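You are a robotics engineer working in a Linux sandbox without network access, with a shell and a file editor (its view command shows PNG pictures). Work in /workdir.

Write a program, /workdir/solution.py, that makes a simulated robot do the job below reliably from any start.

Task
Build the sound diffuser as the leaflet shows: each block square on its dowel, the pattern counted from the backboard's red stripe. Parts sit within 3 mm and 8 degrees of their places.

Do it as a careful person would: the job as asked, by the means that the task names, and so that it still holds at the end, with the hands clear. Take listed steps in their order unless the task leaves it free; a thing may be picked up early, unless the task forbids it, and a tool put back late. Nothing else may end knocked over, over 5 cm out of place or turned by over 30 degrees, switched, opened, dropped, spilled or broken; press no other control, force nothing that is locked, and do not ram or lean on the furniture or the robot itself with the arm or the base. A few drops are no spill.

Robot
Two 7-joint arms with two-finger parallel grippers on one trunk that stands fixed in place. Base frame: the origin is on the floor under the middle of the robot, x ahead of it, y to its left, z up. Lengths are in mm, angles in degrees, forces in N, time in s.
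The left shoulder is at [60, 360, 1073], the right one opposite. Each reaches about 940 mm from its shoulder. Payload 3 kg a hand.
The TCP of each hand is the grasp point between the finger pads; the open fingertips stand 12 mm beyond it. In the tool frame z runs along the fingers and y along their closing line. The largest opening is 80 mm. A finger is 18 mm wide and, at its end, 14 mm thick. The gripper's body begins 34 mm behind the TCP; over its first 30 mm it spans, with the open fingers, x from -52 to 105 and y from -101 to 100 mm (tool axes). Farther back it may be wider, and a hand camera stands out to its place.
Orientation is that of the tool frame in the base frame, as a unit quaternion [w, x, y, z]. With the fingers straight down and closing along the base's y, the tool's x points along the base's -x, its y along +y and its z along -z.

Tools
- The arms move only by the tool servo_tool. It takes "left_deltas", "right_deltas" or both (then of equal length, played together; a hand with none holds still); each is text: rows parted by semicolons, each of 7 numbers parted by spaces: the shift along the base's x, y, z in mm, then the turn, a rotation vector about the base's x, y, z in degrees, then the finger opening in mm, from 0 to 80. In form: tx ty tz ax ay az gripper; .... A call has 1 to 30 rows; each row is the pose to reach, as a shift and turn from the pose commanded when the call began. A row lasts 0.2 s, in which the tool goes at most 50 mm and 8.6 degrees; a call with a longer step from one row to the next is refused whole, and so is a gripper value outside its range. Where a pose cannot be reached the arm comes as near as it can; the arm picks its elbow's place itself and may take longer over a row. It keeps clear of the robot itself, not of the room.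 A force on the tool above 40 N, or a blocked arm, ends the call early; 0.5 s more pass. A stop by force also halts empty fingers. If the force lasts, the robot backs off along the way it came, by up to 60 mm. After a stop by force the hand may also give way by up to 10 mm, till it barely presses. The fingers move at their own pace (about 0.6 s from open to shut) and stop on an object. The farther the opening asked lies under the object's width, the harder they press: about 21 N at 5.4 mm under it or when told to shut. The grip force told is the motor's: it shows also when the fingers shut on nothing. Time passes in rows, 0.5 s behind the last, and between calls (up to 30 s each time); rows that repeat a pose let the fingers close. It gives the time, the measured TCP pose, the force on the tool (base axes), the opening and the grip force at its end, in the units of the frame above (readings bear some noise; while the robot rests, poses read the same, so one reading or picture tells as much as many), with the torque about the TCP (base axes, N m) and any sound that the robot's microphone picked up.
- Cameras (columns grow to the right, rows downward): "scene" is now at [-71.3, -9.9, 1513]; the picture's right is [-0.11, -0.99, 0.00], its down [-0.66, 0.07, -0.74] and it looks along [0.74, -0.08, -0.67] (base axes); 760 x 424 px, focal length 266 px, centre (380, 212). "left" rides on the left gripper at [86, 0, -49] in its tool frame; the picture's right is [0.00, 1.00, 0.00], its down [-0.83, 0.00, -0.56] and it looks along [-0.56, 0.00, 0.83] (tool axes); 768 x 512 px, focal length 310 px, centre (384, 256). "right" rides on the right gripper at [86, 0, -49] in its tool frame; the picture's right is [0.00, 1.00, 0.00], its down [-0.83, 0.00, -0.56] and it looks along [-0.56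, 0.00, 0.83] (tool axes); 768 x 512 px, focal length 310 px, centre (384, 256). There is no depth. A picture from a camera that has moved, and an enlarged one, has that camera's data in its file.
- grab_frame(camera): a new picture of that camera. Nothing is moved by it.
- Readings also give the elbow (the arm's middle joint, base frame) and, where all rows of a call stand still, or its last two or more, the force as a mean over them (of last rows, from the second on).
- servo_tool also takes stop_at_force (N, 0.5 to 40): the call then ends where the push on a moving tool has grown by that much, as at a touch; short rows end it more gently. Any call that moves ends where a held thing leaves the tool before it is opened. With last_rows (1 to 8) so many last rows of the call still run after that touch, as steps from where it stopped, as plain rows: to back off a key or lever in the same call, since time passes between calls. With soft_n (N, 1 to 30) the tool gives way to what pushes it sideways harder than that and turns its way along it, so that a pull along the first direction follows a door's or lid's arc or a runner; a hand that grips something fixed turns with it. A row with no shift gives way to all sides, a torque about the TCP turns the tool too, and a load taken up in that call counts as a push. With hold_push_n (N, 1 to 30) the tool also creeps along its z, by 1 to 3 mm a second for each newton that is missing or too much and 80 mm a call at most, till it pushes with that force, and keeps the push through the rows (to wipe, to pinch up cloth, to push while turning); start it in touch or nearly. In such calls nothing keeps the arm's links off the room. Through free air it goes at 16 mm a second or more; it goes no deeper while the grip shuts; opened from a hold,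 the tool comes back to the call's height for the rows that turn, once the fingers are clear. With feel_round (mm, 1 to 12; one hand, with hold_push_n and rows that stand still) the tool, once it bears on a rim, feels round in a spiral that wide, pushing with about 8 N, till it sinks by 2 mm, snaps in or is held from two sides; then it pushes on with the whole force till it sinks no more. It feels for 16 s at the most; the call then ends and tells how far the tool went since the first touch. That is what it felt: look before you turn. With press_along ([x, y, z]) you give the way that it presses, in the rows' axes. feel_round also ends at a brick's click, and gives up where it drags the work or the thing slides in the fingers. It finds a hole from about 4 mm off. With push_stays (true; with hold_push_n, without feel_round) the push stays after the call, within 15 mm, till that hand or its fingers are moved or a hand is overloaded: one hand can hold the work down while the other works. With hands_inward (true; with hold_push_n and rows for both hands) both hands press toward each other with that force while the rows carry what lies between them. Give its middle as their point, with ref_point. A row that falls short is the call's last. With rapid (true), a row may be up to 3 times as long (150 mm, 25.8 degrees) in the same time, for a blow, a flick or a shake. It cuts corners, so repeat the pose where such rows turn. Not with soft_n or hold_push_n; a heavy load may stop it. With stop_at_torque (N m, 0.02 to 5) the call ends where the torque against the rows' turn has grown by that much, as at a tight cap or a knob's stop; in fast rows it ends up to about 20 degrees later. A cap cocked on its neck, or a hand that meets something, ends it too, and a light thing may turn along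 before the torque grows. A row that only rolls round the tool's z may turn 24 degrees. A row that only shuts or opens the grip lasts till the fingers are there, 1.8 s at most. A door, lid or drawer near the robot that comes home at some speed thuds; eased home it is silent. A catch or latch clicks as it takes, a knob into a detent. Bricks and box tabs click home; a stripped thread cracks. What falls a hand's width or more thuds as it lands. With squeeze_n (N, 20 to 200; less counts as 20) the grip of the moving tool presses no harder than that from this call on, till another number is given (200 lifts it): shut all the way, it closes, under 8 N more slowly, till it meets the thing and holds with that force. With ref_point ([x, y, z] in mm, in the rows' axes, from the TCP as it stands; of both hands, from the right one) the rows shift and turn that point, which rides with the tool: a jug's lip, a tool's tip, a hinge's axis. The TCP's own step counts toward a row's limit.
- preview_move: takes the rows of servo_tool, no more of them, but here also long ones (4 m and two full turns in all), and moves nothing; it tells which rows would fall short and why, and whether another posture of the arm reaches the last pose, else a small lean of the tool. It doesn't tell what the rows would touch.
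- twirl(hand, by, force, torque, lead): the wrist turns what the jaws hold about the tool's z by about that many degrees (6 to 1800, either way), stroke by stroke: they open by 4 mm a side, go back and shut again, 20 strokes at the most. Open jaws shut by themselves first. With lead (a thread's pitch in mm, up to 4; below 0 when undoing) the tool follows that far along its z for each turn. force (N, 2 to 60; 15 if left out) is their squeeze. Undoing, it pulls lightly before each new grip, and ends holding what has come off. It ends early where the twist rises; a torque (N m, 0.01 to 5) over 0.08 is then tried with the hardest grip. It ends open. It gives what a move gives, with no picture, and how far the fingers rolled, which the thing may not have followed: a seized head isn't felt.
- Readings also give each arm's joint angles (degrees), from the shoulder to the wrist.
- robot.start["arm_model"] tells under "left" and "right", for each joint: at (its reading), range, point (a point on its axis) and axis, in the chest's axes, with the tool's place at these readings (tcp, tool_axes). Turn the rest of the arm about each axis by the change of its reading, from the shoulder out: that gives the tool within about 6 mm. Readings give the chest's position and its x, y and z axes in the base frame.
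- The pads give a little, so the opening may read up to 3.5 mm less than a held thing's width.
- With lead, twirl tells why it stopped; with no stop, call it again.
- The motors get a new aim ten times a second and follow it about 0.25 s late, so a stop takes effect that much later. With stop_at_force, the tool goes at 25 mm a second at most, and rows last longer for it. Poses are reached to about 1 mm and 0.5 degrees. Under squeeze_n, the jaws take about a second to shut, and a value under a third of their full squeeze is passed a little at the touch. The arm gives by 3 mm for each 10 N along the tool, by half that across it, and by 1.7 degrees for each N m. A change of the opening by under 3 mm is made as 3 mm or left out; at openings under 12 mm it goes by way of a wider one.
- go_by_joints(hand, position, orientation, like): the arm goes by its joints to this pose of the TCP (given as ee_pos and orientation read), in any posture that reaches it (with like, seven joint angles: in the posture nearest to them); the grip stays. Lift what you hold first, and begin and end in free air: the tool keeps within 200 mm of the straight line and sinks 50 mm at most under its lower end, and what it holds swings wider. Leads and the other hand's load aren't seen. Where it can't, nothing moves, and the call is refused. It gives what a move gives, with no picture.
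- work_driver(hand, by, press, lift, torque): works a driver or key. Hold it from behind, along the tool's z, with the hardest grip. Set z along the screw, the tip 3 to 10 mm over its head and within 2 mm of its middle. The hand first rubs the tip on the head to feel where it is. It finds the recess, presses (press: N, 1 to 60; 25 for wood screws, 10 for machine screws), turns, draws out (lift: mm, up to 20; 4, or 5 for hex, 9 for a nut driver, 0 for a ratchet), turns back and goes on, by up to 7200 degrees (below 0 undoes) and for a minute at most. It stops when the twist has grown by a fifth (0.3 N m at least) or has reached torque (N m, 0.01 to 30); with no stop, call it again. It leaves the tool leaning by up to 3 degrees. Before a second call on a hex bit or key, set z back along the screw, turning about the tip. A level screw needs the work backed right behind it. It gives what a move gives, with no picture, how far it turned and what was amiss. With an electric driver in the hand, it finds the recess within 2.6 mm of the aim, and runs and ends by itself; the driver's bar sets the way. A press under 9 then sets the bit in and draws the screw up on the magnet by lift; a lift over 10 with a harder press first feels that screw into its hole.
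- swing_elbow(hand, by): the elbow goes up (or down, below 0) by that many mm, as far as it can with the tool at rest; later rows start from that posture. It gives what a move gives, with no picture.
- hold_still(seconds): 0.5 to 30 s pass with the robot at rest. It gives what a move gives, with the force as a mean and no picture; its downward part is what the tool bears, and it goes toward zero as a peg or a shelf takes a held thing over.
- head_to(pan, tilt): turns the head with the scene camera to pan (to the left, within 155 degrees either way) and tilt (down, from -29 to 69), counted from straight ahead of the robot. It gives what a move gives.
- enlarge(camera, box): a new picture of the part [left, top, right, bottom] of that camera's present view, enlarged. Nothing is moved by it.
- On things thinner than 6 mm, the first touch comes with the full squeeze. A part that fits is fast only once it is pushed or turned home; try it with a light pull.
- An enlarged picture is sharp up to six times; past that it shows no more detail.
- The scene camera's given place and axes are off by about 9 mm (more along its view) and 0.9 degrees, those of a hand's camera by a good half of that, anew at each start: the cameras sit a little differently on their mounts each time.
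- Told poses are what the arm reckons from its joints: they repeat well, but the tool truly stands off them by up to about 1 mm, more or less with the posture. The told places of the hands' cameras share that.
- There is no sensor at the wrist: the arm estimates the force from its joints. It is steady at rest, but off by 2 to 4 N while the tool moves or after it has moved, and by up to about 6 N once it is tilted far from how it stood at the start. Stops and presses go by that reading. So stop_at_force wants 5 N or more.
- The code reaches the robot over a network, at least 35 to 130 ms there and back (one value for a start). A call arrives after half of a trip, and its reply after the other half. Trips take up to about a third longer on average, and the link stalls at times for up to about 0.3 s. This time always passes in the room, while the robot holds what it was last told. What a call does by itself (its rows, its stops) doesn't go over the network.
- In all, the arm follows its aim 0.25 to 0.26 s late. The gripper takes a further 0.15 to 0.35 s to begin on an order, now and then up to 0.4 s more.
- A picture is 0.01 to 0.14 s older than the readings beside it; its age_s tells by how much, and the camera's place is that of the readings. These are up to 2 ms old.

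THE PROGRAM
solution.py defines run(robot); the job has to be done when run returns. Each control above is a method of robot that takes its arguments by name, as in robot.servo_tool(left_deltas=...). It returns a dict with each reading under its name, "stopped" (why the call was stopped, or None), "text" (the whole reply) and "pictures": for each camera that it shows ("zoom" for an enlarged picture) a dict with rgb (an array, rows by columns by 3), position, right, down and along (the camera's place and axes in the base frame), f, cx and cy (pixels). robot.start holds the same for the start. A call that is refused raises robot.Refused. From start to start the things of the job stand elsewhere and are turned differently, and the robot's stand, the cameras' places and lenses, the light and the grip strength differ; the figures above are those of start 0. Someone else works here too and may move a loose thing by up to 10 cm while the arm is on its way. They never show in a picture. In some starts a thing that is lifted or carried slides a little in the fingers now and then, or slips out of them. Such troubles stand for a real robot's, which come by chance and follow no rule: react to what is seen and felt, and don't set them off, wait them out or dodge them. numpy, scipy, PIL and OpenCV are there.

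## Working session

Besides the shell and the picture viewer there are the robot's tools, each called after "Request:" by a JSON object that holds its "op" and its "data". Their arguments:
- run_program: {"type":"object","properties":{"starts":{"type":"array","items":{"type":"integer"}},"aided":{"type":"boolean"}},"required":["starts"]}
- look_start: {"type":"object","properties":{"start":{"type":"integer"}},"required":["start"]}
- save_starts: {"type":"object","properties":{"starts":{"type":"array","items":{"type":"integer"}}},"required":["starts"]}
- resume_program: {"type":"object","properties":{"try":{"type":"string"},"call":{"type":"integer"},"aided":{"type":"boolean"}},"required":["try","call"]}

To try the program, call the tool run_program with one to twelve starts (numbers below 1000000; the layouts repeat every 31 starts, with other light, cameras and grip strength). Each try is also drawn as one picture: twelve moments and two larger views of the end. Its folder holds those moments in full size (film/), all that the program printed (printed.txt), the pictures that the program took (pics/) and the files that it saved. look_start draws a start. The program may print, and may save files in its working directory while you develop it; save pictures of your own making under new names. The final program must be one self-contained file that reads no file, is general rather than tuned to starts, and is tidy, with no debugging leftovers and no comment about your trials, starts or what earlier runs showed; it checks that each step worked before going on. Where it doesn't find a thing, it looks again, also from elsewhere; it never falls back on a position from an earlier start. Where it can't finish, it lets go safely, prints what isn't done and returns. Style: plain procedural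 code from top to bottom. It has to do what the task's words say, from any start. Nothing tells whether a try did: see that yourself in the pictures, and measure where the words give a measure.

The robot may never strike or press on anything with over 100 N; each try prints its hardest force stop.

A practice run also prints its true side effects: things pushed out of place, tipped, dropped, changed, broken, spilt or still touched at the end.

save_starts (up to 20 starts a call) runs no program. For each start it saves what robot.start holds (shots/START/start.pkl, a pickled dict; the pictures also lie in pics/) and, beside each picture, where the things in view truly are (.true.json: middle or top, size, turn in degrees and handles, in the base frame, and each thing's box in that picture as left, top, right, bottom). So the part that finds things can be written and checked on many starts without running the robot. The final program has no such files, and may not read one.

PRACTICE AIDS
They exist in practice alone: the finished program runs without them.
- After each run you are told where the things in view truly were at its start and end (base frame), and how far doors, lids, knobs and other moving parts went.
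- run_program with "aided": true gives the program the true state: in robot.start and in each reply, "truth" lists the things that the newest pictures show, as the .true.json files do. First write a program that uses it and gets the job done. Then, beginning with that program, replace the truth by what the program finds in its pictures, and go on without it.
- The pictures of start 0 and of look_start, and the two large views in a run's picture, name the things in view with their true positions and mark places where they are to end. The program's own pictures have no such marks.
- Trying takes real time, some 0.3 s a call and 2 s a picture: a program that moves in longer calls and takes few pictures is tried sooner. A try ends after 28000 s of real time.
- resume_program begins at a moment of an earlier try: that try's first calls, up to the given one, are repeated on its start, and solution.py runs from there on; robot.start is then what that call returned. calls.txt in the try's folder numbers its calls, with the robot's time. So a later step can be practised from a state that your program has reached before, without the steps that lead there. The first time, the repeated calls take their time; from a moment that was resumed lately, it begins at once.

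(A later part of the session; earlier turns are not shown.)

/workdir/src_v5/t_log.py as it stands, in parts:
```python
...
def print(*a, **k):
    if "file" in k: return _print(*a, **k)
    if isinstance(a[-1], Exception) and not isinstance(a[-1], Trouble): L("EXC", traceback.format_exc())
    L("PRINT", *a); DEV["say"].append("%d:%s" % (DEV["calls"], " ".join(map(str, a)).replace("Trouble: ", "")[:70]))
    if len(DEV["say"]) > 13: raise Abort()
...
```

View /workdir/pics/final_a.png

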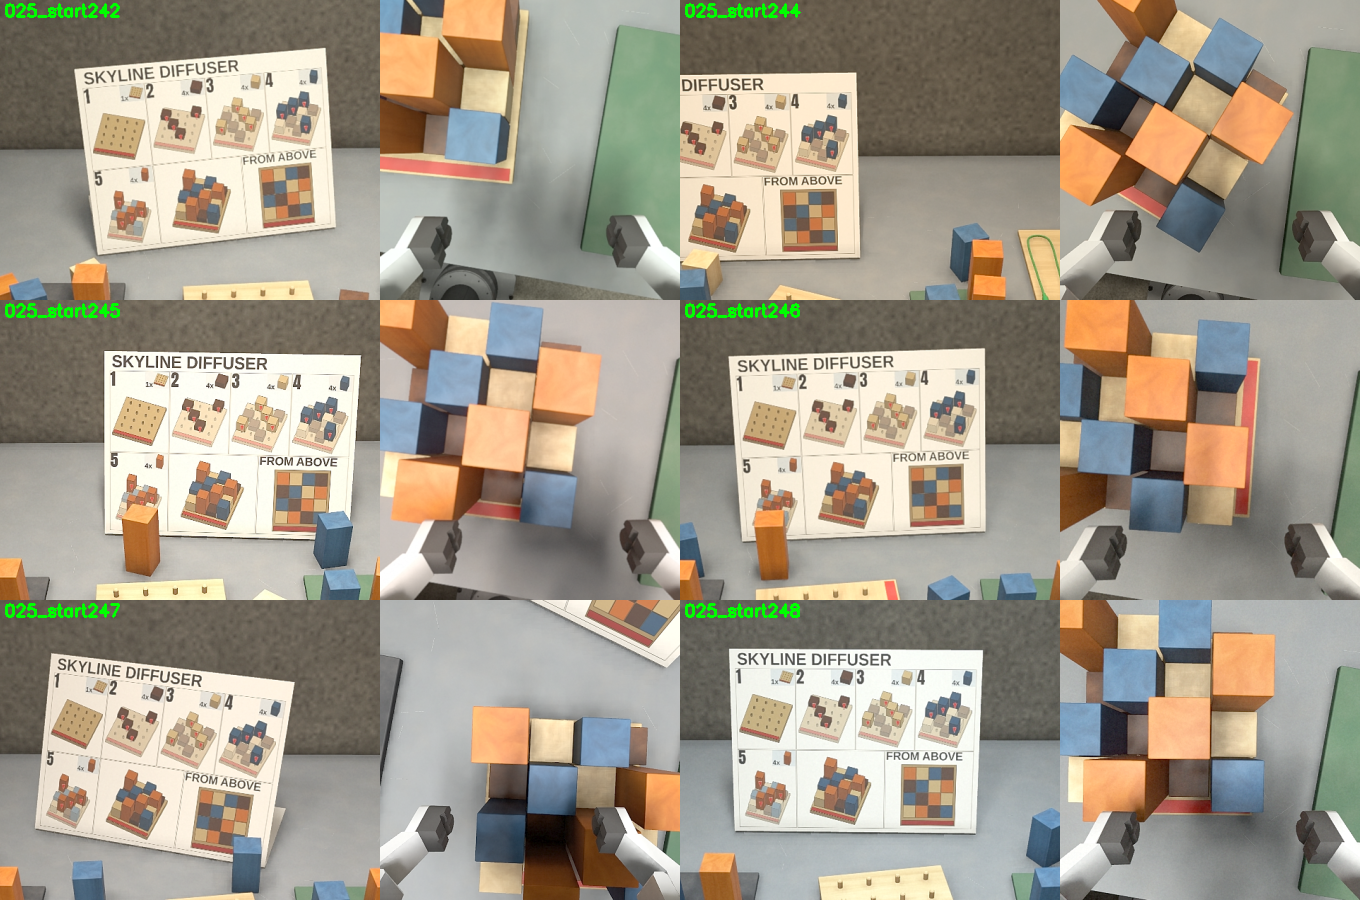

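View /workdir/pics/final.png

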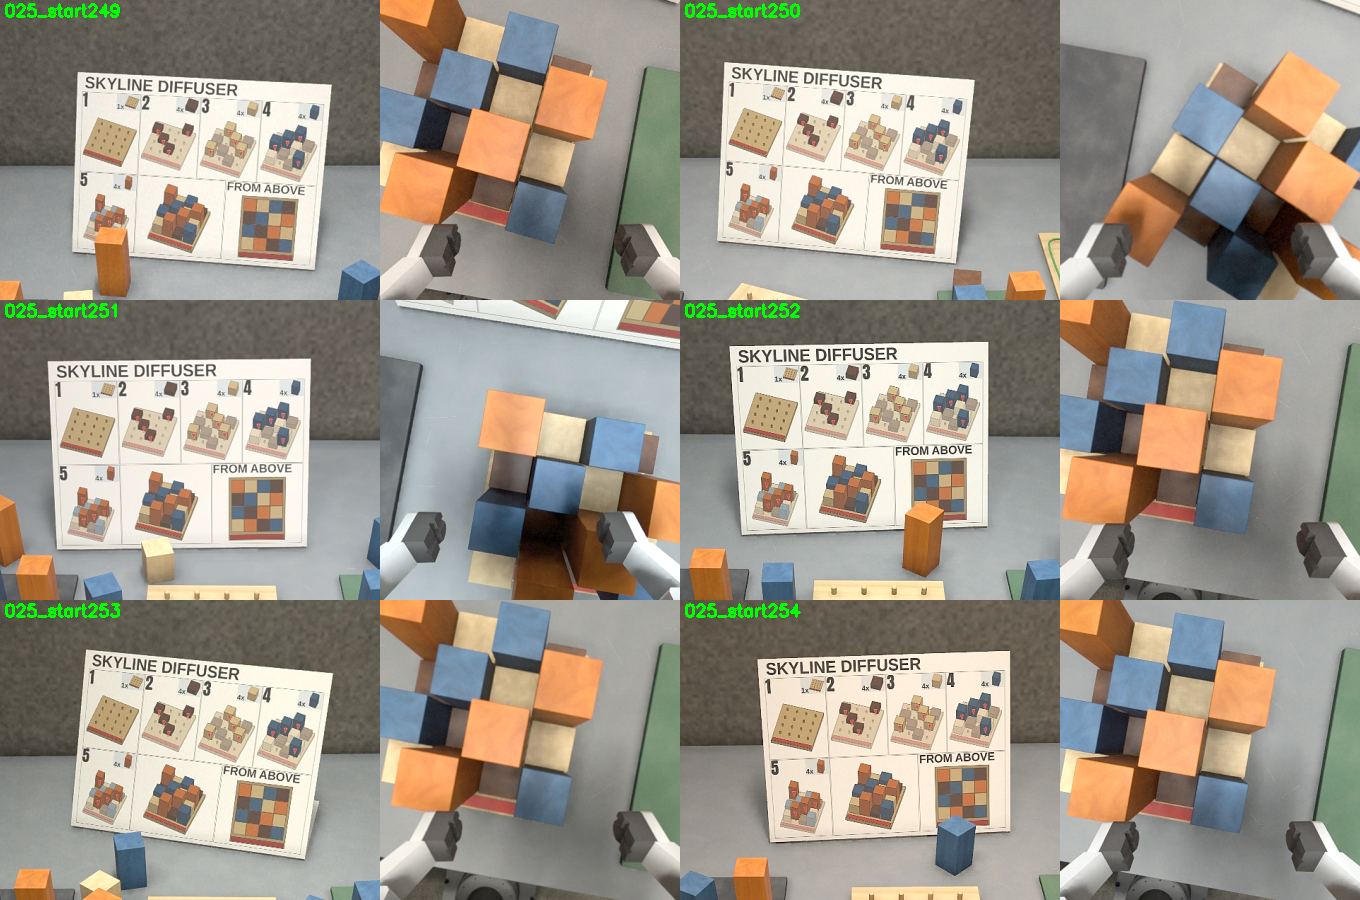

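```bash
cd /workdir && cat > t_meas.py <<'E'
import sys,numpy as np
PAT=["2413","3142","1324","4231"]; Z={773:1,785:2,798:3,810:4}
for line in open(sys.argv[1]):
    name,board,*bl=line.strip().split(';'); x,y,a=map(float,board.split()); c,s=np.cos(np.radians(a)),np.sin(np.radians(a))
    seen={}; wd=wa=0; ok=True
    for b in bl:
        bx,by,bz,ba=map(float,b.split()); u,v=c*(bx-x)+s*(by-y),-s*(bx-x)+c*(by-y)
        col,row=round(u/46+1.5),round((v-10)/46+1.5); d=np.hypot(u-(col-1.5)*46,v-10-(row-1.5)*46)
        wd=max(wd,d); wa=max(wa,abs((ba-a+45)%90-45)); ok&=int(PAT[row][col])==Z[int(bz)] and (row,col) not in seen; seen[row,col]=1
    print(name,len(seen),'listed, pattern',ok,'worst %.1f mm %.0f deg'%(wd,wa),'unlisted',[(r,k,PAT[r][k]) for r in range(4) for k in range(4) if (r,k) not in seen])
E
cat > m025.txt <<'E'
242;768 -65 -86;796 6 773 -176;711 -92 773 -175;851 -127 773 -86;760 -134 785 -176;705 -1 785 -86;844 -37 785 4;803 -85 785 -86;799 -40 798 -86;751 2 798 94;848 -82 798 -86;715 -138 798 -87;757 -89 810 -176;708 -46 810 4;841 9 810 4;806 -131 810 -86
244;752 84 -111;808 135 773 -21;749 110 773 -112;800 -9 773 69;689 84 773 -112;715 24 785 69;834 76 785 -111;723 168 785 -21;774 50 785 -21;765 152 798 -21;791 92 798 -21;817 34 798 -21;673 41 798 -111;850 118 810 -112;758 8 810 68;732 67 810 -111
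245;757 44 -87;786 114 773 -177;743 66 773 3;839 -21 773 93;700 18 773 -87;834 71 785 -87;747 -25 785 3;695 109 785 -177;836 25 798 3;702 -28 798 3;789 68 798 3;741 111 798 3;832 115 810 3;697 63 810 -178;793 -23 810 93;745 20 810 93
246;768 59 6;828 143 773 -174;797 3 773 95;697 85 773 -84;837 53 785 96;788 94 785 -174;738 135 785 96;705 -6 785 96;783 139 798 -84;742 89 798 -85;841 7 798 6;701 40 798 -84;832 98 810 6;692 130 810 -85;751 -1 810 -84;792 48 810 -84
247;741 -15 -82;686 -46 773 8;764 57 773 -173;828 -72 773 98;725 6 773 -82;674 45 785 8;816 19 785 98;737 -85 785 98;777 -33 785 98;719 51 798 -172;822 -27 798 8;771 12 798 98;692 -91 798 97;810 64 810 9;680 0 810 -82;782 -78 810 -83
248;775 -28 -80;864 -83 773 99;797 44 773 -80;759 -8 773 -80;721 -60 773 -81;774 -97 785 -171;706 30 785 -171;849 8 785 -171;811 -45 785 -81;729 -105 798 -171;856 -37 798 9;804 0 798 -81;752 37 798 9;714 -15 810 -81;841 52 810 99;766 -52 810 10
249;763 6 -95;802 71 773 175;703 -11 773 175;835 -69 773 85;744 -61 785 85;843 22 785 -95;711 80 785 -5;794 -19 785 -5;757 76 798 -5;798 26 798 84;839 -23 798 85;698 -57 798 84;748 -15 810 -5;847 67 810 174;789 -65 810 -95;707 34 810 -5
250;768 126 -22;861 173 773 -22;717 182 773 67;767 64 773 158;827 89 785 -112;776 207 785 -22;802 148 785 158;683 97 785 -112;759 165 798 159;819 190 798 -112;700 139 798 69;810 46 798 158;843 131 810 -22;734 224 810 -112;785 106 810 -112;726 80 810 68
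251;742 -19 -90;821 -87 773 -90;775 49 773 -90;684 -42 773 -90;730 4 773 0;821 4 785 -90;684 50 785 -90;776 -42 785 -180;730 -87 785 90;730 50 798 0;775 4 798 0;820 -42 798 1;684 -88 798 0;821 50 810 0;684 4 810 180;730 -41 810 90
252;744 -19 -90;776 50 773 -90;686 -42 773 180;822 -87 773 -89;731 4 773 -90;822 5 785 90;685 50 785 180;731 -87 785 1;731 50 798 0;777 4 798 -179;822 -41 798 -90;685 -87 798 -180;822 50 810 0;685 4 810 90;777 -87 810 1;731 -41 810 -179
253;747 -30 -91;781 37 773 179;688 -52 773 -91;824 -100 773 -1;734 -7 773 -91;690 39 785 -1;732 -99 785 89;826 -9 785 89;687 -98 798 89;735 38 798 -1;780 -8 798 179;825 -54 798 -1;826 37 810 -1;689 -7 810 89;778 -99 810 89;734 -53 810 -91
254;742 -71 -90;683 -93 773 -90;729 -48 773 180;820 -140 773 180;775 -3 773 -90;683 -3 785 0;774 -94 785 0;820 -49 785 180;728 -140 785 180;730 -3 798 90;683 -140 798 -91;774 -49 798 -91;820 -95 798 90;683 -48 810 -90;821 -3 810 90;774 -140 810 0
E
python t_meas.py m025.txt; cat src/p4_see.py
```

```text
242 15 listed, pattern True worst 1.5 mm 1 deg unlisted [(1, 1, '1')]
244 15 listed, pattern True worst 2.2 mm 1 deg unlisted [(0, 1, '4')]
245 15 listed, pattern True worst 2.1 mm 1 deg unlisted [(2, 2, '2')]
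246 15 listed, pattern True worst 1.9 mm 1 deg unlisted [(1, 1, '1')]
247 15 listed, pattern True worst 1.5 mm 1 deg unlisted [(1, 2, '4')]
248 15 listed, pattern True worst 2.2 mm 1 deg unlisted [(2, 3, '4')]
249 15 listed, pattern True worst 1.1 mm 1 deg unlisted [(1, 1, '1')]
250 15 listed, pattern True worst 1.4 mm 1 deg unlisted [(1, 1, '1')]
251 15 listed, pattern True worst 1.4 mm 1 deg unlisted [(2, 3, '4')]
252 15 listed, pattern True worst 1.4 mm 1 deg unlisted [(2, 2, '2')]
253 15 listed, pattern True worst 1.4 mm 0 deg unlisted [(2, 2, '2')]
254 15 listed, pattern True worst 1.4 mm 1 deg unlisted [(1, 2, '4')]


# ---------------------------------------------------------------- pictures

# Each label's typical log(red / green), log(green / blue) and brightness, with the table taken as grey.
SWATCHES = ((PLAIN, 0.0, 0.0, 4.3), (BLUE, -0.30, -0.24, 4.0), (BLUE, -0.18, -0.19, 4.8), (GREEN, -0.25, 0.22, 4.2),
            (TAN, 0.17, 0.38, 4.3), (TAN, 0.06, 0.26, 5.4), (BROWN, 0.29, 0.16, 4.2), (BROWN, 0.45, 0.40, 3.4),
            (BROWN, 0.26, 0.20, 2.4), (ORANGE, 0.55, 0.58, 5.0), (ORANGE, 0.68, 0.95, 3.6), (ORANGE, 0.30, 0.85, 5.2),
            (RED, 0.92, 0.14, 4.3))
OPPONENT = np.array([[1, -1, 0], [0, 1, -1], [1 / 3, 1 / 3, 1 / 3]], np.float32)
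CORNERS = np.array(list(itertools.product((-1.0, 1.0), repeat=3)))
LATTICE = np.array(list(itertools.product((-1.0, 0.0, 1.0), repeat=3)))


def box(low, high):
    """A box along the axes, as its frame and its half sizes."""
    return frame(np.add(low, high) / 2), np.abs(np.subtract(high, low)) / 2


def finger_boxes(gap):
    """The fingers in the tool's frame."""
    inner = gap / 2
    return [box((-wide, side * (inner + near), low), (wide, side * (inner + far), high)) for side in (-1, 1)
            for wide, near, far, low, high in ((9, 0, 14, -12, 12), (10.5, 6, 26, -34, -10))]


def camera_frame(view):
    return view["told"] @ state["mount"][view["camera"]]


def pixels(view, points):
    """Where points of the base frame lie in the picture, and their depth."""
    camera = camera_frame(view)
    local = (points - camera[:3, 3]) @ camera[:3, :3]
    depth = np.maximum(local[..., 2], 1.0)
    return view["f"] * local[..., :2] / depth[..., None] + view["centre"], depth


def onto_level(view, spots, level):
    """Where the rays through these pixels meet a level plane."""
    camera = camera_frame(view)
    rays = np.column_stack([(spots - view["centre"]) / view["f"], np.ones(len(spots))]) @ camera[:3, :3].T
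    return camera[:3, 3] + rays * ((level - camera[2, 3]) / np.minimum(rays[:, 2:], -1e-3))


def look_up(image, spots):
    """The image's values at the nearest pixels; spots outside it get the rim's."""
    high, wide = image.shape[:2]
    row = np.clip(spots[..., 1] + 0.5, 0, high - 1).astype(int)
    column = np.clip(spots[..., 0] + 0.5, 0, wide - 1).astype(int)
    return image.reshape(high * wide, *image.shape[2:]).take(row * wide + column, axis=0)


def paint_box(image, view, f, half, value):
    spots, depth = pixels(view, apply(f, CORNERS * half))
    if depth.min() > 5:
        cv2.fillConvexPoly(image, cv2.convexHull(spots.round().astype(np.int32)), value)


def told_frame(picture):
    axes = np.column_stack([picture["right"], picture["down"], picture["along"]])
    return frame(picture["position"], Rotation.from_matrix(axes).as_rotvec(degrees=True))


def make_view(camera, picture):
    """A picture with its camera's data and a colour label for each pixel."""
    told = told_frame(picture)
    rgb = np.asarray(picture["rgb"], np.float32)
    tone = np.log(cv2.GaussianBlur(rgb, (0, 0), 1.0) + 4) @ OPPONENT.T
    view = {"camera": camera, "told": told, "f": picture["f"], "centre": np.array([picture["cx"], picture["cy"]]) - 0.5,
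            "sharp": cv2.GaussianBlur(rgb, (0, 0), 0.7), "tone": tone, "own": []}
    if camera not in state["cast"]:
        greys = tone[(np.abs(tone[..., :2]).max(2) < 0.2) & (tone[..., 2] > 4.1) & (tone[..., 2] < 5.3)]
        state["cast"][camera] = np.median(greys[:, :2], 0) if len(greys) else np.zeros(2)
    tone[..., :2] -= state["cast"][camera]
    swatches = np.array(SWATCHES, np.float32)
    distances = [((tone - s[1:]) ** 2) @ np.float32([1, 1, 0.008]) for s in swatches]
    label = swatches[np.argmin(distances, 0), 0].astype(np.uint8)
    label[(label == PLAIN) & (view["sharp"][..., :2].min(2) > 247)] = TAN
    label[[0, -1]] = label[:, [0, -1]] = HIDDEN
    view["label"], view["plain_label"] = label, label.copy()
    if camera in SIDE:
        view["tool"] = told @ state["tool_from_camera"][camera]
        view["own"] = [(view["tool"] @ f, half) for f, half in finger_boxes(state["gap"][camera])]
        for f, half in view["own"]:
            paint_box(label, view, f, half + 1, HIDDEN)
    return view


def grab(robot, camera):
    return make_view(camera, note(robot.grab_frame(camera=camera))["pictures"][camera])


def enlarged(robot, view, points):
    """A new picture of the part of the present view in which the points lie."""
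    high, wide = view["label"].shape
    spots = pixels(view, np.asarray(points, float))[0]
    low = np.clip(spots.min(0), 0, (wide - 40, high - 40))
    part = [int(v) for v in (*low, *np.clip(spots.max(0), low + 40, (wide, high)))]
    return make_view(view["camera"], robot.enlarge(camera=view["camera"], box=part)["pictures"]["zoom"])


# ---------------------------------------------------------------- fitting boxes to pictures
# A shape is a list of pieces (frame within the shape, half sizes, colour).

EDGES = np.array([(a, b) for a, b in itertools.combinations(range(8), 2) if np.abs(CORNERS[a] - CORNERS[b]).sum() == 2])
EDGE_FACES = np.array([[axis + 3 * (CORNERS[a, axis] > 0) for axis in range(3) if CORNERS[a, axis] == CORNERS[b, axis]]
                       for a, b in EDGES])
BEVEL = 0.25  # wooden edges show this much inside the sharp box
BOARD_SHAPE = [(*box((-100, -110, -BOARD_THICK), (100, 110, 0)), TAN), (*box((-96, -106, 0), (96, -90, 0.1)), RED)]


def half_size(colour):
    return np.array([WIDTH, WIDTH, HEIGHT[colour]]) / 2


def block_shape(colour):
    return [(np.eye(4), half_size(colour), colour)]


def outline(view, frames, half, count):
    """Points along the edges of boxes as the view shows them. For each edge in sight: its box, its number, whether
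    it bounds the silhouette, its outward normal in the picture, and its points' pixels and depths."""
    local = (inverse(camera_frame(view)) @ frames).astype(np.float32)
    eye = -np.einsum("nij,ni->nj", local[:, :3, :3], local[:, :3, 3])
    facing = np.hstack([eye < -half, eye > half])[:, EDGE_FACES].sum(2)
    which, edge = np.nonzero(facing)
    corners = np.float32(CORNERS * half) @ np.swapaxes(local[:, :3, :3], 1, 2) + local[:, None, :3, 3]
    start, end = corners[which, EDGES[edge, 0]], corners[which, EDGES[edge, 1]]
    line = np.cross(start, end)
    outward = np.where((line * local[which, :3, 3]).sum(1) > 0, -1, 1) / (np.hypot(line[:, 0], line[:, 1]) + 1e-9)
    points = start[:, None] + (end - start)[:, None] * np.float32((np.arange(count) + 0.5) / count)[:, None]
    depth = np.maximum(points[..., 2], 1)
    spots = points[..., :2] * (view["f"] / depth)[..., None] + np.float32(view["centre"])
    return which, edge, facing[which, edge] == 1, np.float32(line[:, :2] * outward[:, None]), spots, depth


def match(views, shape, frames, reach, count=3):
    """How well the shape at each of the frames explains the pictures, from below 0 to about 1: its colour should lie
    just inside each edge, and something else at most reach away on the other side."""
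    gain, weight = np.zeros((2, len(frames)))
    for view, (place, half, colour) in itertools.product(views, shape):
        which, _, bounds, normal, spots, depth = outline(view, frames @ place, half, count)
        across = normal[:, None] * np.maximum(reach * view["f"] / depth, 1.6)[..., None]
        inner = look_up(view["label"], spots - across)
        step = look_up(view["tone"], spots - across) - look_up(view["tone"], spots + across)
        contrast = np.minimum(np.sqrt(step ** 2 @ np.float32([36, 36, 12])), 1)
        own, bare, shown = inner == colour, (inner == PLAIN) | (inner == GREEN), inner != HIDDEN
        worth = np.where(bounds, 1.0, 0.5)
        gain += np.bincount(which, (own * (0.3 + 0.7 * contrast) - 0.5 * bare).sum(1) * worth, len(frames))
        weight += np.bincount(which, (0.5 * shown + 0.5 * (own | bare)).sum(1) * worth, len(frames))
    return gain / (weight + 0.5 * count)


def search(score, start, spread, reaches, axes=None, tries=120):
    """Improve a frame by rounds of random trials that score(frames, reach) judges.
    The spread (three shifts, three turns) is along the given axes."""
    axes = np.eye(3) if axes is None else axes[:3, :3]
    random, spread, best = np.random.default_rng(0), np.array(spread, float), start
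    for reach in reaches:
        changes = random.normal(size=(tries, 6)) * spread
        changes[0] = 0
        in_base = (changes.reshape(-1, 3) @ axes.T).reshape(-1, 6)
        top = np.argsort(-score(nudged(best, in_base), reach))[:max(tries // 20, 4)]
        best = nudged(best, in_base[top].mean(0))
        spread = 0.45 * spread + 0.45 * changes[top].std(0)
    return best


def screened(eye, points, boxes, margin):
    """Which points the boxes hide from the eye."""
    hidden = np.zeros(len(points), bool)
    for f, half in boxes:
        origin = (eye - f[:3, 3]) @ f[:3, :3]
        rays = (points - eye) @ f[:3, :3] + 1e-9
        a, b = (-half - margin - origin) / rays, (half + margin - origin) / rays
        enter, leave = np.minimum(a, b).max(1), np.maximum(a, b).min(1)
        hidden |= (enter < leave) & (enter < 1) & (leave > 0)
    return hidden


def edge_samples(view, f, shape, screens, dowels):
    """The points on the shape's edges that the view can see: their places within the shape, normals and colours."""
    eye = camera_frame(view)[:3, 3]
    solid = [(f @ place, half) for place, half, _ in shape if half[2] > 10]
    samples = []
    for place, half, colour in shape:
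        count = 24 if half[0] > WIDTH else 9
        _, edge, _, normal, _, _ = outline(view, (f @ place)[None], half, count)
        start, end = CORNERS[EDGES[edge, 0]], CORNERS[EDGES[edge, 1]]
        upper = (start[:, 2] > 0) | (len(shape) == 1)
        points = (start[:, None] + (end - start)[:, None] * np.linspace(0.08, 0.92, count)[:, None])[upper]
        points *= half - BEVEL * (half[2] > 1)
        points = apply(place, points.reshape(-1, 3))
        others = [(g, h) for g, h in solid if not np.allclose(g, f @ place)]
        keep = ~screened(eye, apply(f, points), others + screens + view["own"], 1.0)
        samples.append((points[keep], np.repeat(normal[upper], count, 0)[keep], np.full(keep.sum(), colour)))
    for foot in dowels:
        sight = apply(inverse(f), [eye])[0] - foot
        if np.hypot(*sight[:2]) > 0.35 * sight[2]:
            aside = DOWEL_RADIUS * np.cross(UP, sight) / np.hypot(*sight[:2])
            points = np.array([foot + side * aside + UP * z for side in (1, -1) for z in (4, 7, 10)])
            spots = pixels(view, apply(f, points))[0]
            along = np.repeat(spots[[2, 5]] - spots[[0, 3]], 3, 0)
            keep = ~screened(eye, apply(f, points), solid + screens + view["own"], 2.0)
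            normal = along[:, ::-1] * (1, -1) / np.linalg.norm(along, axis=1, keepdims=True).clip(1e-6)
            samples.append((points[keep], normal[keep], np.full(keep.sum(), TAN)))
    points, normals, colours = (np.concatenate(part) for part in zip(*samples))
    spots, depth = pixels(view, apply(f, points))
    inside = (depth > 20) & (spots > 6).all(1) & (spots < np.array(view["label"].shape[::-1]) - 7).all(1)
    return points[inside], normals[inside], colours[inside]


def find_edges(view, f, shape, window, screens, dowels=()):
    """The picture's edges within window of the shape's: (view, points, normals, pixels), and how many were sought."""
    points, normals, colours = edge_samples(view, f, shape, screens, dowels)
    if not len(points):
        return (view, points, normals, np.zeros((0, 2))), 0
    spots, depth = pixels(view, apply(f, points))
    span = np.maximum(window * view["f"] / depth, 2.5)
    steps = np.linspace(-1, 1, 21)
    lines = spots[:, None] + normals[:, None] * (span[:, None] * steps)[..., None]
    along = (normals[:, ::-1] * (1, -1))[:, None]
    profile = sum(cv2.remap(view["sharp"], np.float32(lines + k * along), None, cv2.INTER_CUBIC)
                  for k in (-1.5, 0, 1.5)) / 3
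    slope = np.linalg.norm(np.gradient(profile, axis=1) @ OPPONENT.T * (1.5, 1.5, 1), axis=2)
    slope /= (span * (steps[1] - steps[0]) * (profile.mean((1, 2)) + 15))[:, None]
    peaks = (slope[:, 1:-1] >= slope[:, :-2]) & (slope[:, 1:-1] > slope[:, 2:])
    at = (peaks * slope[:, 1:-1] * np.exp(-steps[1:-1] ** 2)).argmax(1) + 1
    rows = np.arange(len(points))
    before, peak, after = slope[rows, at - 1], slope[rows, at], slope[rows, at + 1]
    offset = steps[at] + (steps[1] - steps[0]) * (before - after) / (2 * (before - 2 * peak + after) - 1e-9)
    found = spots + normals * (offset * span)[:, None]
    beside = [(look_up(view["label"], found + k * normals) == colours) | (colours == ANY) for k in (-5, -3, 3)]
    good = peaks[rows, at - 1] & (peak > 0.022) & np.any(beside, 0)
    return (view, points[good], normals[good], found[good]), len(points)


def edge_errors(f, found):
    """How far the shape's edges lie from those found, in pixels."""
    return np.concatenate([((pixels(view, apply(f, points))[0] - spots) * normals).sum(1)
                           for view, points, normals, spots in found])


def fit(views, start, shape, spread, windows, screens=(), dowels=(), axes=None):
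    """Lay the shape's edges onto the pictures' edges, staying near the start by the spread along the given axes.
    Gives the frame and the share of the edge points in sight that agree with it."""
    axes = np.eye(3) if axes is None else axes[:3, :3]
    basis = np.kron(np.eye(2), axes) * np.array(spread, float)
    change, sought = np.zeros(6), 0
    for window in windows:
        found, counts = zip(*[find_edges(view, nudged(start, basis @ change), shape, window, list(screens), dowels)
                              for view in views])
        sought = sum(counts)
        for _ in range(4):
            errors = edge_errors(nudged(start, basis @ change), found)
            slopes = np.column_stack([edge_errors(nudged(start, basis @ (change + 0.01 * e)), found) - errors
                                      for e in np.eye(6)]) / 0.01
            weighted = slopes.T / (1 + (errors / max(0.5 * window, 0.7)) ** 2)
            change -= np.linalg.solve(weighted @ slopes + np.eye(6), weighted @ errors + change)
    best = nudged(start, basis @ change)
    return best, (np.abs(edge_errors(best, found)) < 1.5).sum() / (sought + 5)
```

```bash
cd /workdir && cat src/p5_find.py src/p6_leaflet.py
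```

```text
# ---------------------------------------------------------------- finding the board and calibrating the cameras on it

def placed_blocks():
    return [block for block in state["blocks"] if block["dowel"]]


def loose_blocks(besides=None):
    return [block for block in state["blocks"] if not block["dowel"] and block is not besides]


def other_blocks(block):
    return [other for other in state["blocks"] if other is not block]


def block_box(block):
    return block["frame"], half_size(block["colour"])


def board_shape():
    """The board with the blocks that are on it."""
    return BOARD_SHAPE + [(block["seat"], half_size(block["colour"]), block["colour"]) for block in placed_blocks()]


def free_dowels():
    return [dowel for dowel in DOWELS if all(block["dowel"] != dowel for block in placed_blocks())]


def set_board(f):
    state["board"] = f
    for block in placed_blocks():
        block["frame"] = f @ block["seat"]


def spot_board(views):
    """The board's rough frame, found by its red stripe, or None."""
    level = state["table"] + BOARD_THICK
    seeds = np.vstack([onto_level(view, np.argwhere(view["label"] == RED)[:, ::-1], level) for view in views])
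    seeds = seeds[(seeds[:, 0] > 300) & (seeds[:, 0] < 1100) & (np.abs(seeds[:, 1]) < 700)]
    seeds = np.unique((seeds / 12).round(), axis=0) * 12
    if not len(seeds):
        return None
    seeds[:, 2] = level
    frames = (frame(seeds[:, None], UP * np.arange(0, 360, 5)[:, None]) @ frame((0, 98, 0))).reshape(-1, 4, 4)
    marks = [((x, -98, 0), RED) for x in range(-90, 91, 12)]
    marks += [(DOWELS[dowel] + (10, 10, 0), TAN) for dowel in free_dowels()]
    marks += [(place[:3, 3] + UP * half[2], colour) for place, half, colour in board_shape()[2:]]
    points, colours = apply(frames, [point for point, _ in marks]), [colour for _, colour in marks]
    seen = np.mean([look_up(view["label"], pixels(view, points)[0]) == colours for view in views], 0)
    votes = np.sqrt(seen).mean(1)
    score = partial(match, views, board_shape(), count=8)
    best = search(score, frames[votes.argmax()], (10, 10, 4, 0, 0, 4), (8, 8, 7, 6, 5, 4, 3))
    return best if (seen[votes.argmax()] > 0).mean() > 0.6 else None


def fit_board(views, start, spread, screens):
    """The board's frame fitted to the views, and the share of its edges that agree."""
    return fit(views, start, board_shape(), spread, (4, 3, 2, 1.5), screens, [DOWELS[dowel] for dowel in free_dowels()])


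def calibrate(views, board):
    """Find how the cameras truly sit on their mounts from several views of the board. Gives the board's frame,
    or None if the views don't agree."""
    found = []
    for view in views:
        score = partial(match, [view], BOARD_SHAPE, count=10)
        rough = search(score, board, (12, 12, 8, 0, 0, 1.5), (8, 8, 7, 6, 5, 4, 3, 2), tries=200)
        fine, share = fit([view], rough, BOARD_SHAPE, (5, 5, 8, 1, 1, 1), (4, 3, 2), dowels=DOWELS.values())
        if share > 0.35:
            found.append(find_edges(view, fine, BOARD_SHAPE, 2, [], DOWELS.values())[0])
    cameras = ["scene", *SIDE]
    if any(sum(part[0]["camera"] == hand for part in found) < 3 for hand in SIDE):
        return None
    mount_spread = np.array([[6, 6, 9, 0.7, 0.7, 0.7]] + 2 * [[4, 4, 5, 0.4, 0.4, 0.4]])
    arm_spread = np.array([0.4, 0.4, 0.4, 0.03, 0.03, 0.03])

    def unpack(values):
        mounts = values[4:22].reshape(3, 6) * mount_spread
        state["mount"].update(zip(cameras, frame(mounts[:, :3], mounts[:, 3:])))
        return nudged(board, [*values[:3], 0, 0, values[3]])

    def errors(values):
        seen = nudged(unpack(values), values[22:].reshape(-1, 6) * arm_spread)
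        off = np.concatenate([edge_errors(f, [part]) for f, part in zip(seen, found)])
        return np.concatenate([np.arcsinh(2 * off) / 2, values[4:]])

    values = least_squares(errors, np.zeros(22 + 6 * len(found)), max_nfev=40, x_scale="jac").x
    board = unpack(values)
    return board if np.abs(values[22:]).max() < 6 else None


# ---------------------------------------------------------------- finding the blocks

def separation(frames, half, other, other_half):
    """The widest gap between boxes and another box along any separating axis; below 0 where they overlap."""
    local = inverse(other) @ frames
    turn, shift = local[..., :3, :3], local[..., :3, 3]
    size = np.abs(turn)
    gap = np.maximum((np.abs(shift) - size @ half - other_half).max(-1),
                     (np.abs(np.einsum("...i,...ij->...j", shift, turn)) - other_half @ size - half).max(-1))
    for i, j in itertools.product(range(3), repeat=2):
        a, b, c, d = (i + 1) % 3, (i + 2) % 3, (j + 1) % 3, (j + 2) % 3
        room = (np.abs(shift[..., b] * turn[..., a, j] - shift[..., a] * turn[..., b, j])
                - other_half[a] * size[..., b, j] - other_half[b] * size[..., a, j]
                - half[c] * size[..., i, d] - half[d] * size[..., i, c])
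        length = np.hypot(turn[..., a, j], turn[..., b, j])
        gap = np.where(length > 0.05, np.maximum(gap, room / np.maximum(length, 0.05)), gap)
    return gap


def likely_middles(views):
    """For each colour, the points over the table that could lie inside a block: no view sees bare table near them."""
    middle = state["board"][:3, 3]
    grid = np.stack(np.meshgrid(np.arange(440, 1080, 8.0), middle[1] + np.arange(-760, 760, 8.0),
                                state["table"] + np.arange(16, 170, 8.0)), -1).reshape(-1, 3)
    vetoes, votes = np.zeros(len(grid)), np.zeros((len(grid), HIDDEN + 1))
    for view in views:
        bare = cv2.medianBlur(np.uint8(np.isin(view["label"], (PLAIN, GREEN))), 5)
        spots, depth = pixels(view, grid)
        label = look_up(view["label"], spots)
        room = look_up(cv2.distanceTransform(1 - bare, cv2.DIST_L2, 3), spots) * depth / view["f"]
        vetoes += (room < 8) & (label != HIDDEN)
        votes[np.arange(len(grid)), label] += 1
        keep = vetoes < 2
        grid, vetoes, votes = grid[keep], vetoes[keep], votes[keep]
    shown = votes[:, :HIDDEN].sum(1)
    return {colour: grid[(votes[:, colour] >= 2 + vetoes) & (votes[:, colour] >= 0.3 * shown)] for colour in STEPS}


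def uncovered(views, blocks):
    """The views with these blocks blanked out."""
    views = [dict(view, label=view["label"].copy()) for view in views]
    for view, block in itertools.product(views, blocks):
        paint_box(view["label"], view, *block_box(block), HIDDEN)
    return views


def showing(views, f):
    """The views in which the place of the frame lies, or nearly so."""
    kept = []
    for view in views:
        spot, depth = pixels(view, f[:3, 3])
        if depth > 30 and (spot > -10).all() and (spot < np.array(view["label"].shape[::-1]) + 10).all():
            kept.append(view)
    return kept


def trial_frames(middles, count, random):
    """Blocks at these middles: some standing, some lying, some askew."""
    tips = random.choice([0.0, 90.0, -1.0], count, p=[0.5, 0.35, 0.15])
    askew = tips < 0
    tips[askew] = random.uniform(10, 90, askew.sum())
    places = middles[random.integers(len(middles), size=count)] + random.uniform(-4, 4, (count, 3))
    return (frame(places, random.uniform(0, 360, (count, 1)) * UP) @ frame(turn=tips[:, None] * (1, 0, 0))
            @ frame(turn=(askew * random.uniform(0, 90, count))[:, None] * UP))


def levelled(f):
    """The frame set exactly level if it nearly is, and whether it is."""
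    axis = f[:3, np.abs(f[2, :3]).argmax()]
    tip = np.degrees(np.cross(axis * np.sign(axis[2]), UP))
    is_level = np.linalg.norm(tip) < 3.5
    return nudged(f, (0, 0, 0, *(tip * is_level))), is_level


def refined(views, f, colour, others):
    """The block's frame fitted to the edges that the other blocks leave in sight."""
    views, screens = showing(views, f), [block_box(block) for block in others]
    if not views:
        return f
    f, is_level = levelled(fit(views, f, block_shape(colour), (6, 6, 6, 10, 10, 10), (4, 3, 2), screens)[0])
    tip = 0.01 if is_level else 5
    return fit(views, f, block_shape(colour), (4, 4, 4, tip, tip, 5), (2, 1.5), screens)[0]


def colour_share(views, f, colour, others):
    """How much of what the views show of a block here has its colour."""
    screens, points = [block_box(block) for block in others], apply(f, LATTICE * (half_size(colour) - 4))
    own, shown = 2, 3
    for view in showing(views, f):
        labels = look_up(view["label"], pixels(view, points)[0])[~screened(camera_frame(view)[:3, 3], points, screens, 1)]
        own += (labels == colour).sum()
        shown += (labels != HIDDEN).sum()
    return own / shown


def evidence(views, f, colour, others):
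    """How surely the views show this block here, from 0 to 1: its edges are the picture's, its inside has its colour."""
    screens = [block_box(block) for block in others]
    agree, sought = 0, 8
    for view in showing(views, f):
        found, count = find_edges(view, f, block_shape(colour), 6, screens)
        scale = view["f"] / pixels(view, f[:3, 3])[1]
        agree += (np.abs(edge_errors(f, [found])) < max(1.2 * scale, 1.2)).sum()
        sought += count
    return agree / sought * colour_share(views, f, colour, others)


def best_block_near(views, middles, colour, others, random):
    """The block of this colour that best fits the views round these points, and the evidence for it."""
    frames = trial_frames(middles, 700, random)
    score = partial(match, showing(views, frames[0]), block_shape(colour))
    scores = score(frames, 5, count=2)
    kinds = np.digitize(np.abs(frames[:, 2, 2]), (0.01, 0.99))
    starts = [frames[np.where(kinds == kind, scores, -9).argmax()] for kind in range(3)]
    trials = np.array([search(score, f, (4, 4, 4, 6, 6, 10), (5, 4, 3, 3), tries=80) for f in starts])
    scores = score(trials, 2.5)
    fits = [refined(views, f, colour, others) for f in trials[scores > scores.max() - 0.12]]
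    return max(((evidence(views, f, colour, others), f) for f in fits), key=lambda pair: pair[0])


def is_supported(f, half, blocks):
    """Whether a block here would rest on the table, on something flat or on another block."""
    lowest = apply(f, CORNERS * half)[:, 2].min() - state["table"]
    gaps = [separation(f, half, *block_box(block)) for block in blocks]
    return lowest > -6 and min(gaps, default=9) > -4 and (lowest < 38 or min(gaps, default=9) < 4)


def missing(colour, blocks):
    """How many blocks of the colour are not among these."""
    return 4 - sum(block["colour"] == colour for block in blocks)


def candidates(views, places, colour, blocks, effort, enough, random):
    """Further blocks of this colour round the places, each with its evidence, the best first."""
    half, wanted = half_size(colour), missing(colour, blocks)
    for f, size in map(block_box, blocks):
        places = places[(np.abs(apply(inverse(f), places)) > size + 8).any(1)]
    if not wanted or not len(places):
        return []
    frames = trial_frames(places, min(effort, 10 * len(places)), random)
    lowest = apply(frames, CORNERS * half)[..., 2].min(1) - state["table"]
    scores = match(uncovered(views, blocks), block_shape(colour), frames, 6, count=2)
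    scores -= 0.15 * (np.abs(lowest - 10) > 18)
    finds = []
    while len(frames) and len(finds) < wanted + 6 and sum(score > enough + 0.1 for score, _ in finds) < wanted:
        middle = frames[scores.argmax(), :3, 3]
        around = np.vstack([middle, places[np.linalg.norm(places - middle, axis=1) < 18]])
        finds.append(best_block_near(views, around, colour, blocks, random))
        keep = np.linalg.norm(frames[:, :3, 3] - middle, axis=1) > 25
        keep &= (np.abs(apply(inverse(finds[-1][1]), frames[:, :3, 3])) > half + 8).any(1)
        frames, scores = frames[keep], scores[keep]
    return [(score, {"colour": colour, "frame": f, "sure": 0.0, "dowel": None})
            for score, f in sorted(finds, key=lambda pair: -pair[0])]


def confirmed_together(views, doubtful, blocks, enough):
    """Those of the doubtful blocks that show well once the others of them, which may hide or bear them, are in place."""
    while doubtful:
        scores = []
        for block in doubtful:
            colour, others = block["colour"], [other for other in blocks + doubtful if other is not block]
            block["frame"] = refined(views, block["frame"], colour, others)
            is_possible = is_supported(*block_box(block), others) and missing(colour, others) > 0
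            scores.append(evidence(views, block["frame"], colour, others) - 0.5 * (not is_possible))
        if min(scores) > enough:
            break
        del doubtful[np.argmin(scores)]
    return doubtful


def find_blocks(views, known):
    """The known blocks together with those others that the views show, up to four of each colour."""
    blocks, random = list(known), np.random.default_rng(0)
    middles = likely_middles(views)
    for effort, enough in ((4000, 0.7), (12000, 0.6), (30000, 0.5)):
        doubtful = []
        for colour in STEPS[::-1]:
            rest = []
            for score, block in candidates(views, middles[colour], colour, blocks, effort, enough, random):
                if missing(colour, blocks) and score > enough and is_supported(*block_box(block), blocks):
                    blocks.append(block)
                elif score > 0.15:
                    rest.append(block)
            doubtful += rest[:2 * missing(colour, blocks)]
        blocks += confirmed_together(views, doubtful, blocks, enough)
    for block in blocks[len(known):]:
        block["frame"] = refined(views, block["frame"], block["colour"], [b for b in blocks if b is not block])
    return blocks


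def find_hole(views, block):
    """Turn the block's frame so that its z points away from the hole, as far as the views show its ends."""
    f, verdict = block["frame"], 0.0
    screens = [block_box(other) for other in other_blocks(block)]
    ring = apply(frame(turn=UP * np.arange(0, 360, 30)[:, None]), [(11, 0, 0)])[:, 0]
    for view, end in itertools.product(views, (1, -1)):
        eye, middle = camera_frame(view)[:3, 3], UP * end * HEIGHT[block["colour"]] / 2
        sight = apply(inverse(f), [eye])[0] - middle
        points = apply(f, middle + np.vstack([ring, 2.5 * LATTICE[1::3]]))
        spots, depth = pixels(view, points)
        detail = end * sight[2] / np.linalg.norm(sight) * view["f"] / depth.mean()
        if detail > 0.25 and not (screened(eye, points, screens, 2) | (look_up(view["label"], spots) == HIDDEN)).any():
            shade = look_up(view["tone"], spots)[:, 2]
            darker = shade[:len(ring)].min() - shade[len(ring):].min()
            verdict += end * min(detail, 1.5) * np.clip((0.25 - darker) / 0.15, -2, 1)
    block["sure"] = block["sure"] + verdict
    if block["sure"] + 0.1 * f[2, 2] < 0:
        block["frame"], block["sure"] = f @ frame(turn=(180, 0, 0)), -block["sure"]


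def seat(dowel, colour):
    """The frame of a block on its dowel, within the board's frame."""
    return frame(DOWELS[dowel] + UP * HEIGHT[colour] / 2)


def is_square_on(f, dowel, colour):
    """Whether a block at this frame sits squarely on the dowel."""
    off = inverse(state["board"] @ seat(dowel, colour)) @ f
    turn = (heading_of(off[:3, 0]) + 45) % 90 - 45
    return np.hypot(*off[:2, 3]) < 5.5 and abs(off[2, 3]) < 7 and abs(off[2, 2]) > 0.96 and abs(turn) < 6.5


def count_as_placed(block, dowel):
    within = seat(dowel, block["colour"])
    block.update(dowel=dowel, seat=within, frame=state["board"] @ within)


def check_seat(views, block):
    """Count a placed block as loose again if the views show it raised, turned or gone."""
    f, colour, others = block["frame"], block["colour"], other_blocks(block)
    seated = evidence(views, f, colour, others)
    changes = [(0, 0, up, 0, 0, turn) for up, turn in ((0, 0), (DOWEL_HEIGHT, 0), (0, 20), (0, -20), (0, 45))]
    fits = [refined(views, start, colour, others) for start in nudged(f, changes[:1] if seated > 0.6 else changes)]
    scores = [evidence(views, g, colour, others) * is_supported(g, half_size(colour), others) for g in fits]
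    score, best = max(scores), fits[np.argmax(scores)]
    is_elsewhere = score > max(seated + 0.15, 0.5) and not is_square_on(best, block["dowel"], colour)
    if is_elsewhere or colour_share(views, f, colour, others) < 0.25:
        block.update(dowel=None, frame=best)


# ---------------------------------------------------------------- finding room on the table

MAP_CORNER, MAP_SIZE = np.array([250.0, -950.0, 0.0]), (1900, 1100)
MAT = 13.0  # mats and other flat things are no thicker than this


def flat_spots(views):
    """Points on the table, each with its distance from the nearest rim of any flat thing and from the table's edge,
    and a map of how high flat things may reach over each square millimetre."""
    xs, ys = np.arange(420, 1000, 4.0), state["board"][1, 3] + np.arange(-700, 700, 4.0)
    grid = np.stack(np.meshgrid(xs, ys, [state["table"] + 4]), -1)[:, :, 0]
    shown, rims, pale = np.zeros((3, len(ys), len(xs)))
    kernel = np.ones((3, 3), np.uint8)
    for view in uncovered(views, state["blocks"]):
        spots = pixels(view, grid)[0]
        label, tone = look_up(view["label"], spots), cv2.medianBlur(look_up(view["tone"], spots), 3)
        clear = cv2.erode(np.uint8(label != HIDDEN), kernel, iterations=2)
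        if (label == PLAIN).any():
            shown += clear
            rims += clear * (cv2.morphologyEx(tone, cv2.MORPH_GRADIENT, kernel) @ (2.0, 2.0, 1.0) > 0.3)
            pale += clear * (label == PLAIN) * (tone[..., 2] > np.percentile(tone[label == PLAIN, 2], 80) - 0.5)
    _, patches, sizes, _ = cv2.connectedComponentsWithStats(np.uint8((pale > 0.7 * shown) & (shown > 1)))
    bare = (patches > 0) & (sizes[patches, cv2.CC_STAT_AREA] > 600)
    taken = [(block["frame"][:2, 3] - grid[0, 0, :2]) / 4 for block in state["blocks"]]
    top = np.zeros(shown.shape, np.uint8)
    cv2.fillConvexPoly(top, cv2.convexHull(np.vstack([np.argwhere(bare)[:, ::-1], *taken]).astype(np.int32)), 1)
    top[[0, -1]] = 0
    room, inland = (4 * cv2.distanceTransform(area, cv2.DIST_L2, 3) for area in (top * np.uint8(rims <= 0.35 * shown), top))
    onto_map = np.column_stack([4 * np.eye(2), (grid[0, 0] - MAP_CORNER)[:2]])
    is_bare = cv2.warpAffine(cv2.erode(np.uint8(bare), kernel, iterations=3), onto_map, MAP_SIZE[::-1])
    spots = grid[::4, ::4].reshape(-1, 3), room[::4, ::4].ravel(), inland[::4, ::4].ravel()
    return spots, np.float32(state["table"] + np.where(is_bare, 2, MAT))


# ---------------------------------------------------------------- seeing how a block sits in the fingers

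def stray_edges(view, colour, frames):
    """For a block between the fingers at each of the frames: about how many sharp edges cross its faces."""
    middle = int(view["centre"][0])
    tone = np.median(view["tone"][:, middle - 24:middle + 24], 1)
    near, far = (np.roll(tone, k, 0) - np.roll(tone, -k, 0) for k in (2, 5))
    contrast, beyond = (np.sqrt(step ** 2 @ (2, 2, 1)) for step in (near, far - near))
    sharp = contrast - beyond
    rows = np.flatnonzero((sharp > 0.05) & (sharp >= maximum_filter1d(sharp, 11)))
    edges = apply(frames, CORNERS[EDGES].mean(1) * half_size(colour))
    crosswise = np.abs(apply(inverse(view["tool"]), edges[0])[:, 1]).argsort()[:4]
    off = pixels(view, edges[:, crosswise])[0][..., 1:] - rows
    on_face = (off > 0).any(1) & (off < 0).any(1) & (np.abs(off) > 8).all(1) & (rows > 5) & (rows < len(tone) - 6)
    return np.minimum(on_face @ np.minimum(sharp[rows] / 0.05 - 1, 1), 1.5)


def held_score(view, colour, frames, reach):
    """For a block close to the camera at each of the frames: how many more of its edges lie on the picture's edges
    than not, less a penalty for foreign colours and edges inside it."""
    which, _, _, normal, spots, depth = outline(view, frames, half_size(colour), 10)
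    across = normal[:, None] * (reach * view["f"] / depth)[..., None]
    near, far = ((look_up(view["tone"], spots - k * across) - look_up(view["tone"], spots + k * across)) for k in (1, 2.5))
    contrast, beyond = (np.sqrt(step ** 2 @ np.float32([2, 2, 1])) for step in (near, far - near))
    sharp = np.clip((contrast - 0.5 * beyond) / 0.12, 0, 1)
    shown = look_up(view["label"], spots) != HIDDEN
    worth = np.minimum(np.linalg.norm(spots[:, -1] - spots[:, 0], axis=1) / 120, 1)
    foreign = np.isin(view["label"], (PLAIN, GREEN, RED) + ((BLUE,) if colour != BLUE else (TAN, ORANGE)))
    inside = pixels(view, apply(frames, LATTICE * (half_size(colour) - 2)))[0]
    penalty = 0.15 * look_up(foreign & (view["tone"][..., 2] > 3.3), inside).sum(1)
    penalty += 0.5 * stray_edges(view, colour, frames)
    return np.bincount(which, (shown * (sharp - 0.4)).mean(1) * worth, len(frames)) - penalty


def fit_held(view, colour, expected):
    """The frame of a block between the fingers, where it may have slid or sit askew, and the share of its edges that agree.
    The camera looks between the fingers, so they hide nothing of it."""
    view = dict(view, own=[], label=view["plain_label"])
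    tool, shape, random = view["tool"], [(np.eye(4), half_size(colour), ANY)], np.random.default_rng(0)
    fits, bonus = [], []
    for twist, doubt in ((0.7, 0.0), (7.0, 0.5)):
        spread = np.array((4, 1, 4, twist, 4, twist))
        changes = random.normal(size=(8000, 6)) * spread * (1, 0.3, 1.3, 0.6, 2, 0.6)
        changes *= random.choice((0.5, 1, 2), (8000, 1))
        trials = tool @ frame(changes[:, :3], changes[:, 3:]) @ inverse(tool) @ expected
        starts = [expected, *trials[np.argsort(-held_score(view, colour, trials, 1.5))[:8]]]
        fits += [fit([view], start, shape, spread, (2.5, 1.5, 1), axes=tool) for start in starts]
        bonus += [0.4 - doubt] + 8 * [-doubt]
        best = fits[(held_score(view, colour, np.array([f for f, _ in fits]), 0.8) + bonus).argmax()]
        if best[1] > 0.8:
            break
    return best


# ---------------------------------------------------------------- reading the leaflet
# The leaflet's frame lies in the middle of its lower edge, with x to the reader's right and y up the sheet.
# The panel "from above" shows the board at a smaller scale.

SHEET = box((-211, 0, -3), (211, 302, 0))
PANEL = frame((127, 63.5, 0)) @ np.diag([0.47, 0.47, 1, 1])
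# The printed colours as the logarithm of their share of the paper's red, green and blue.
INKS = {BROWN: (-1.13, -1.36, -1.44), TAN: (-0.29, -0.45, -0.78), BLUE: (-1.33, -1.07, -0.8), ORANGE: (-0.3, -0.93, -1.46)}


def rectangle(half_x, half_y, count):
    """Points round a rectangle, and the outward direction at each."""
    outward = np.repeat([[1.0, 0, 0], [0, 1, 0], [-1, 0, 0], [0, -1, 0]], count, 0)
    along = np.cross(UP, outward) * np.tile(np.linspace(-0.9, 0.9, count), 4)[:, None]
    return (outward + along) * (half_x, half_y, 0), outward


def leaflet_match(views, frames, reach):
    """How well the leaflet at each of the frames explains the pictures, up to about 1: the paper is paler than
    what lies round it and than the panel, whose stripe is red."""
    sheet, outward = rectangle(*SHEET[1][:2], 6)
    rim = apply(SHEET[0], sheet)
    panel, away = rectangle(100, 110, 4)
    rims, to_paper = np.vstack([rim, apply(PANEL, panel)]), reach * np.vstack([-outward, away])
    stripe = apply(PANEL, [(x, -98, 0) for x in range(-75, 76, 30)])
    gain, weight = np.zeros((2, len(frames)))
    for view in views:
        paper, other, red = (pixels(view, apply(frames, points))[0]
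                             for points in (rims + to_paper, rims - to_paper, stripe))
        shown = (look_up(view["label"], paper) != HIDDEN) & (look_up(view["label"], other) != HIDDEN)
        step = np.log((look_up(view["sharp"], paper)[..., 2] + 4) / (look_up(view["sharp"], other)[..., 2] + 4))
        gain += (shown * np.clip(step / 0.4, -1, 1)).sum(1) + (look_up(view["label"], red) == RED).sum(1)
        weight += shown.sum(1) + (look_up(view["label"], red) != HIDDEN).sum(1)
    return gain / (weight + 10)


def spot_leaflet(views):
    """The frame of the leaflet that leans back on the table, and how well it matches."""
    middle = state["board"][:3, 3]
    places = [(x, middle[1] + y, state["table"] + 2) for x in range(850, 1200, 10) for y in range(-400, 400, 10)]
    frames = frame(np.array(places)[:, None], UP * np.arange(-120, -59, 4)[:, None]) @ frame(turn=(60, 0, 0))
    frames = frames.reshape(-1, 4, 4)
    rough = frames[leaflet_match(views[:1], frames, 9).argmax()]
    best = search(partial(leaflet_match, views), rough, (8, 8, 4, 0.5, 2, 2), (9, 8, 7, 6, 5, 4, 3, 2.5, 2), tries=400)
    return best, leaflet_match(views, best[None], 4)[0]


def read_pattern(views, leaflet):
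    """The colour that the leaflet shows on each dowel, or None if the views leave any doubt."""
    cells = apply(leaflet @ PANEL, np.array(list(DOWELS.values()))[:, None] + 9 * LATTICE[1::3])
    margin = apply(leaflet @ PANEL, rectangle(114, 122, 6)[0])
    votes = np.zeros((len(DOWELS), len(STEPS)))
    for view in views:
        spots, around = pixels(view, cells)[0], pixels(view, margin)[0]
        around = around[look_up(view["label"], around) != HIDDEN]
        if len(around) >= 6:
            paper = np.percentile(look_up(view["sharp"], around), 70, axis=0)
            ink = np.log((np.median(look_up(view["sharp"], spots), 1) + 4) / (paper + 4))
            unlike = ((ink[:, None] - np.array([INKS[colour] for colour in STEPS])) @ OPPONENT.T) ** 2 @ (1, 1, 0.3)
            votes[np.arange(len(DOWELS)), unlike.argmin(1)] += (look_up(view["label"], spots) != HIDDEN).all(1)
    colours = np.array(STEPS)[votes.argmax(1)]
    if (votes.max(1) > 0.6 * votes.sum(1)).all() and all((colours == colour).sum() == 4 for colour in STEPS):
        return dict(zip(DOWELS, colours.tolist()))
    return None
```

```bash
cd /workdir; cmp solution.py solution_clean_v5.py && echo same
```

```text
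same
```

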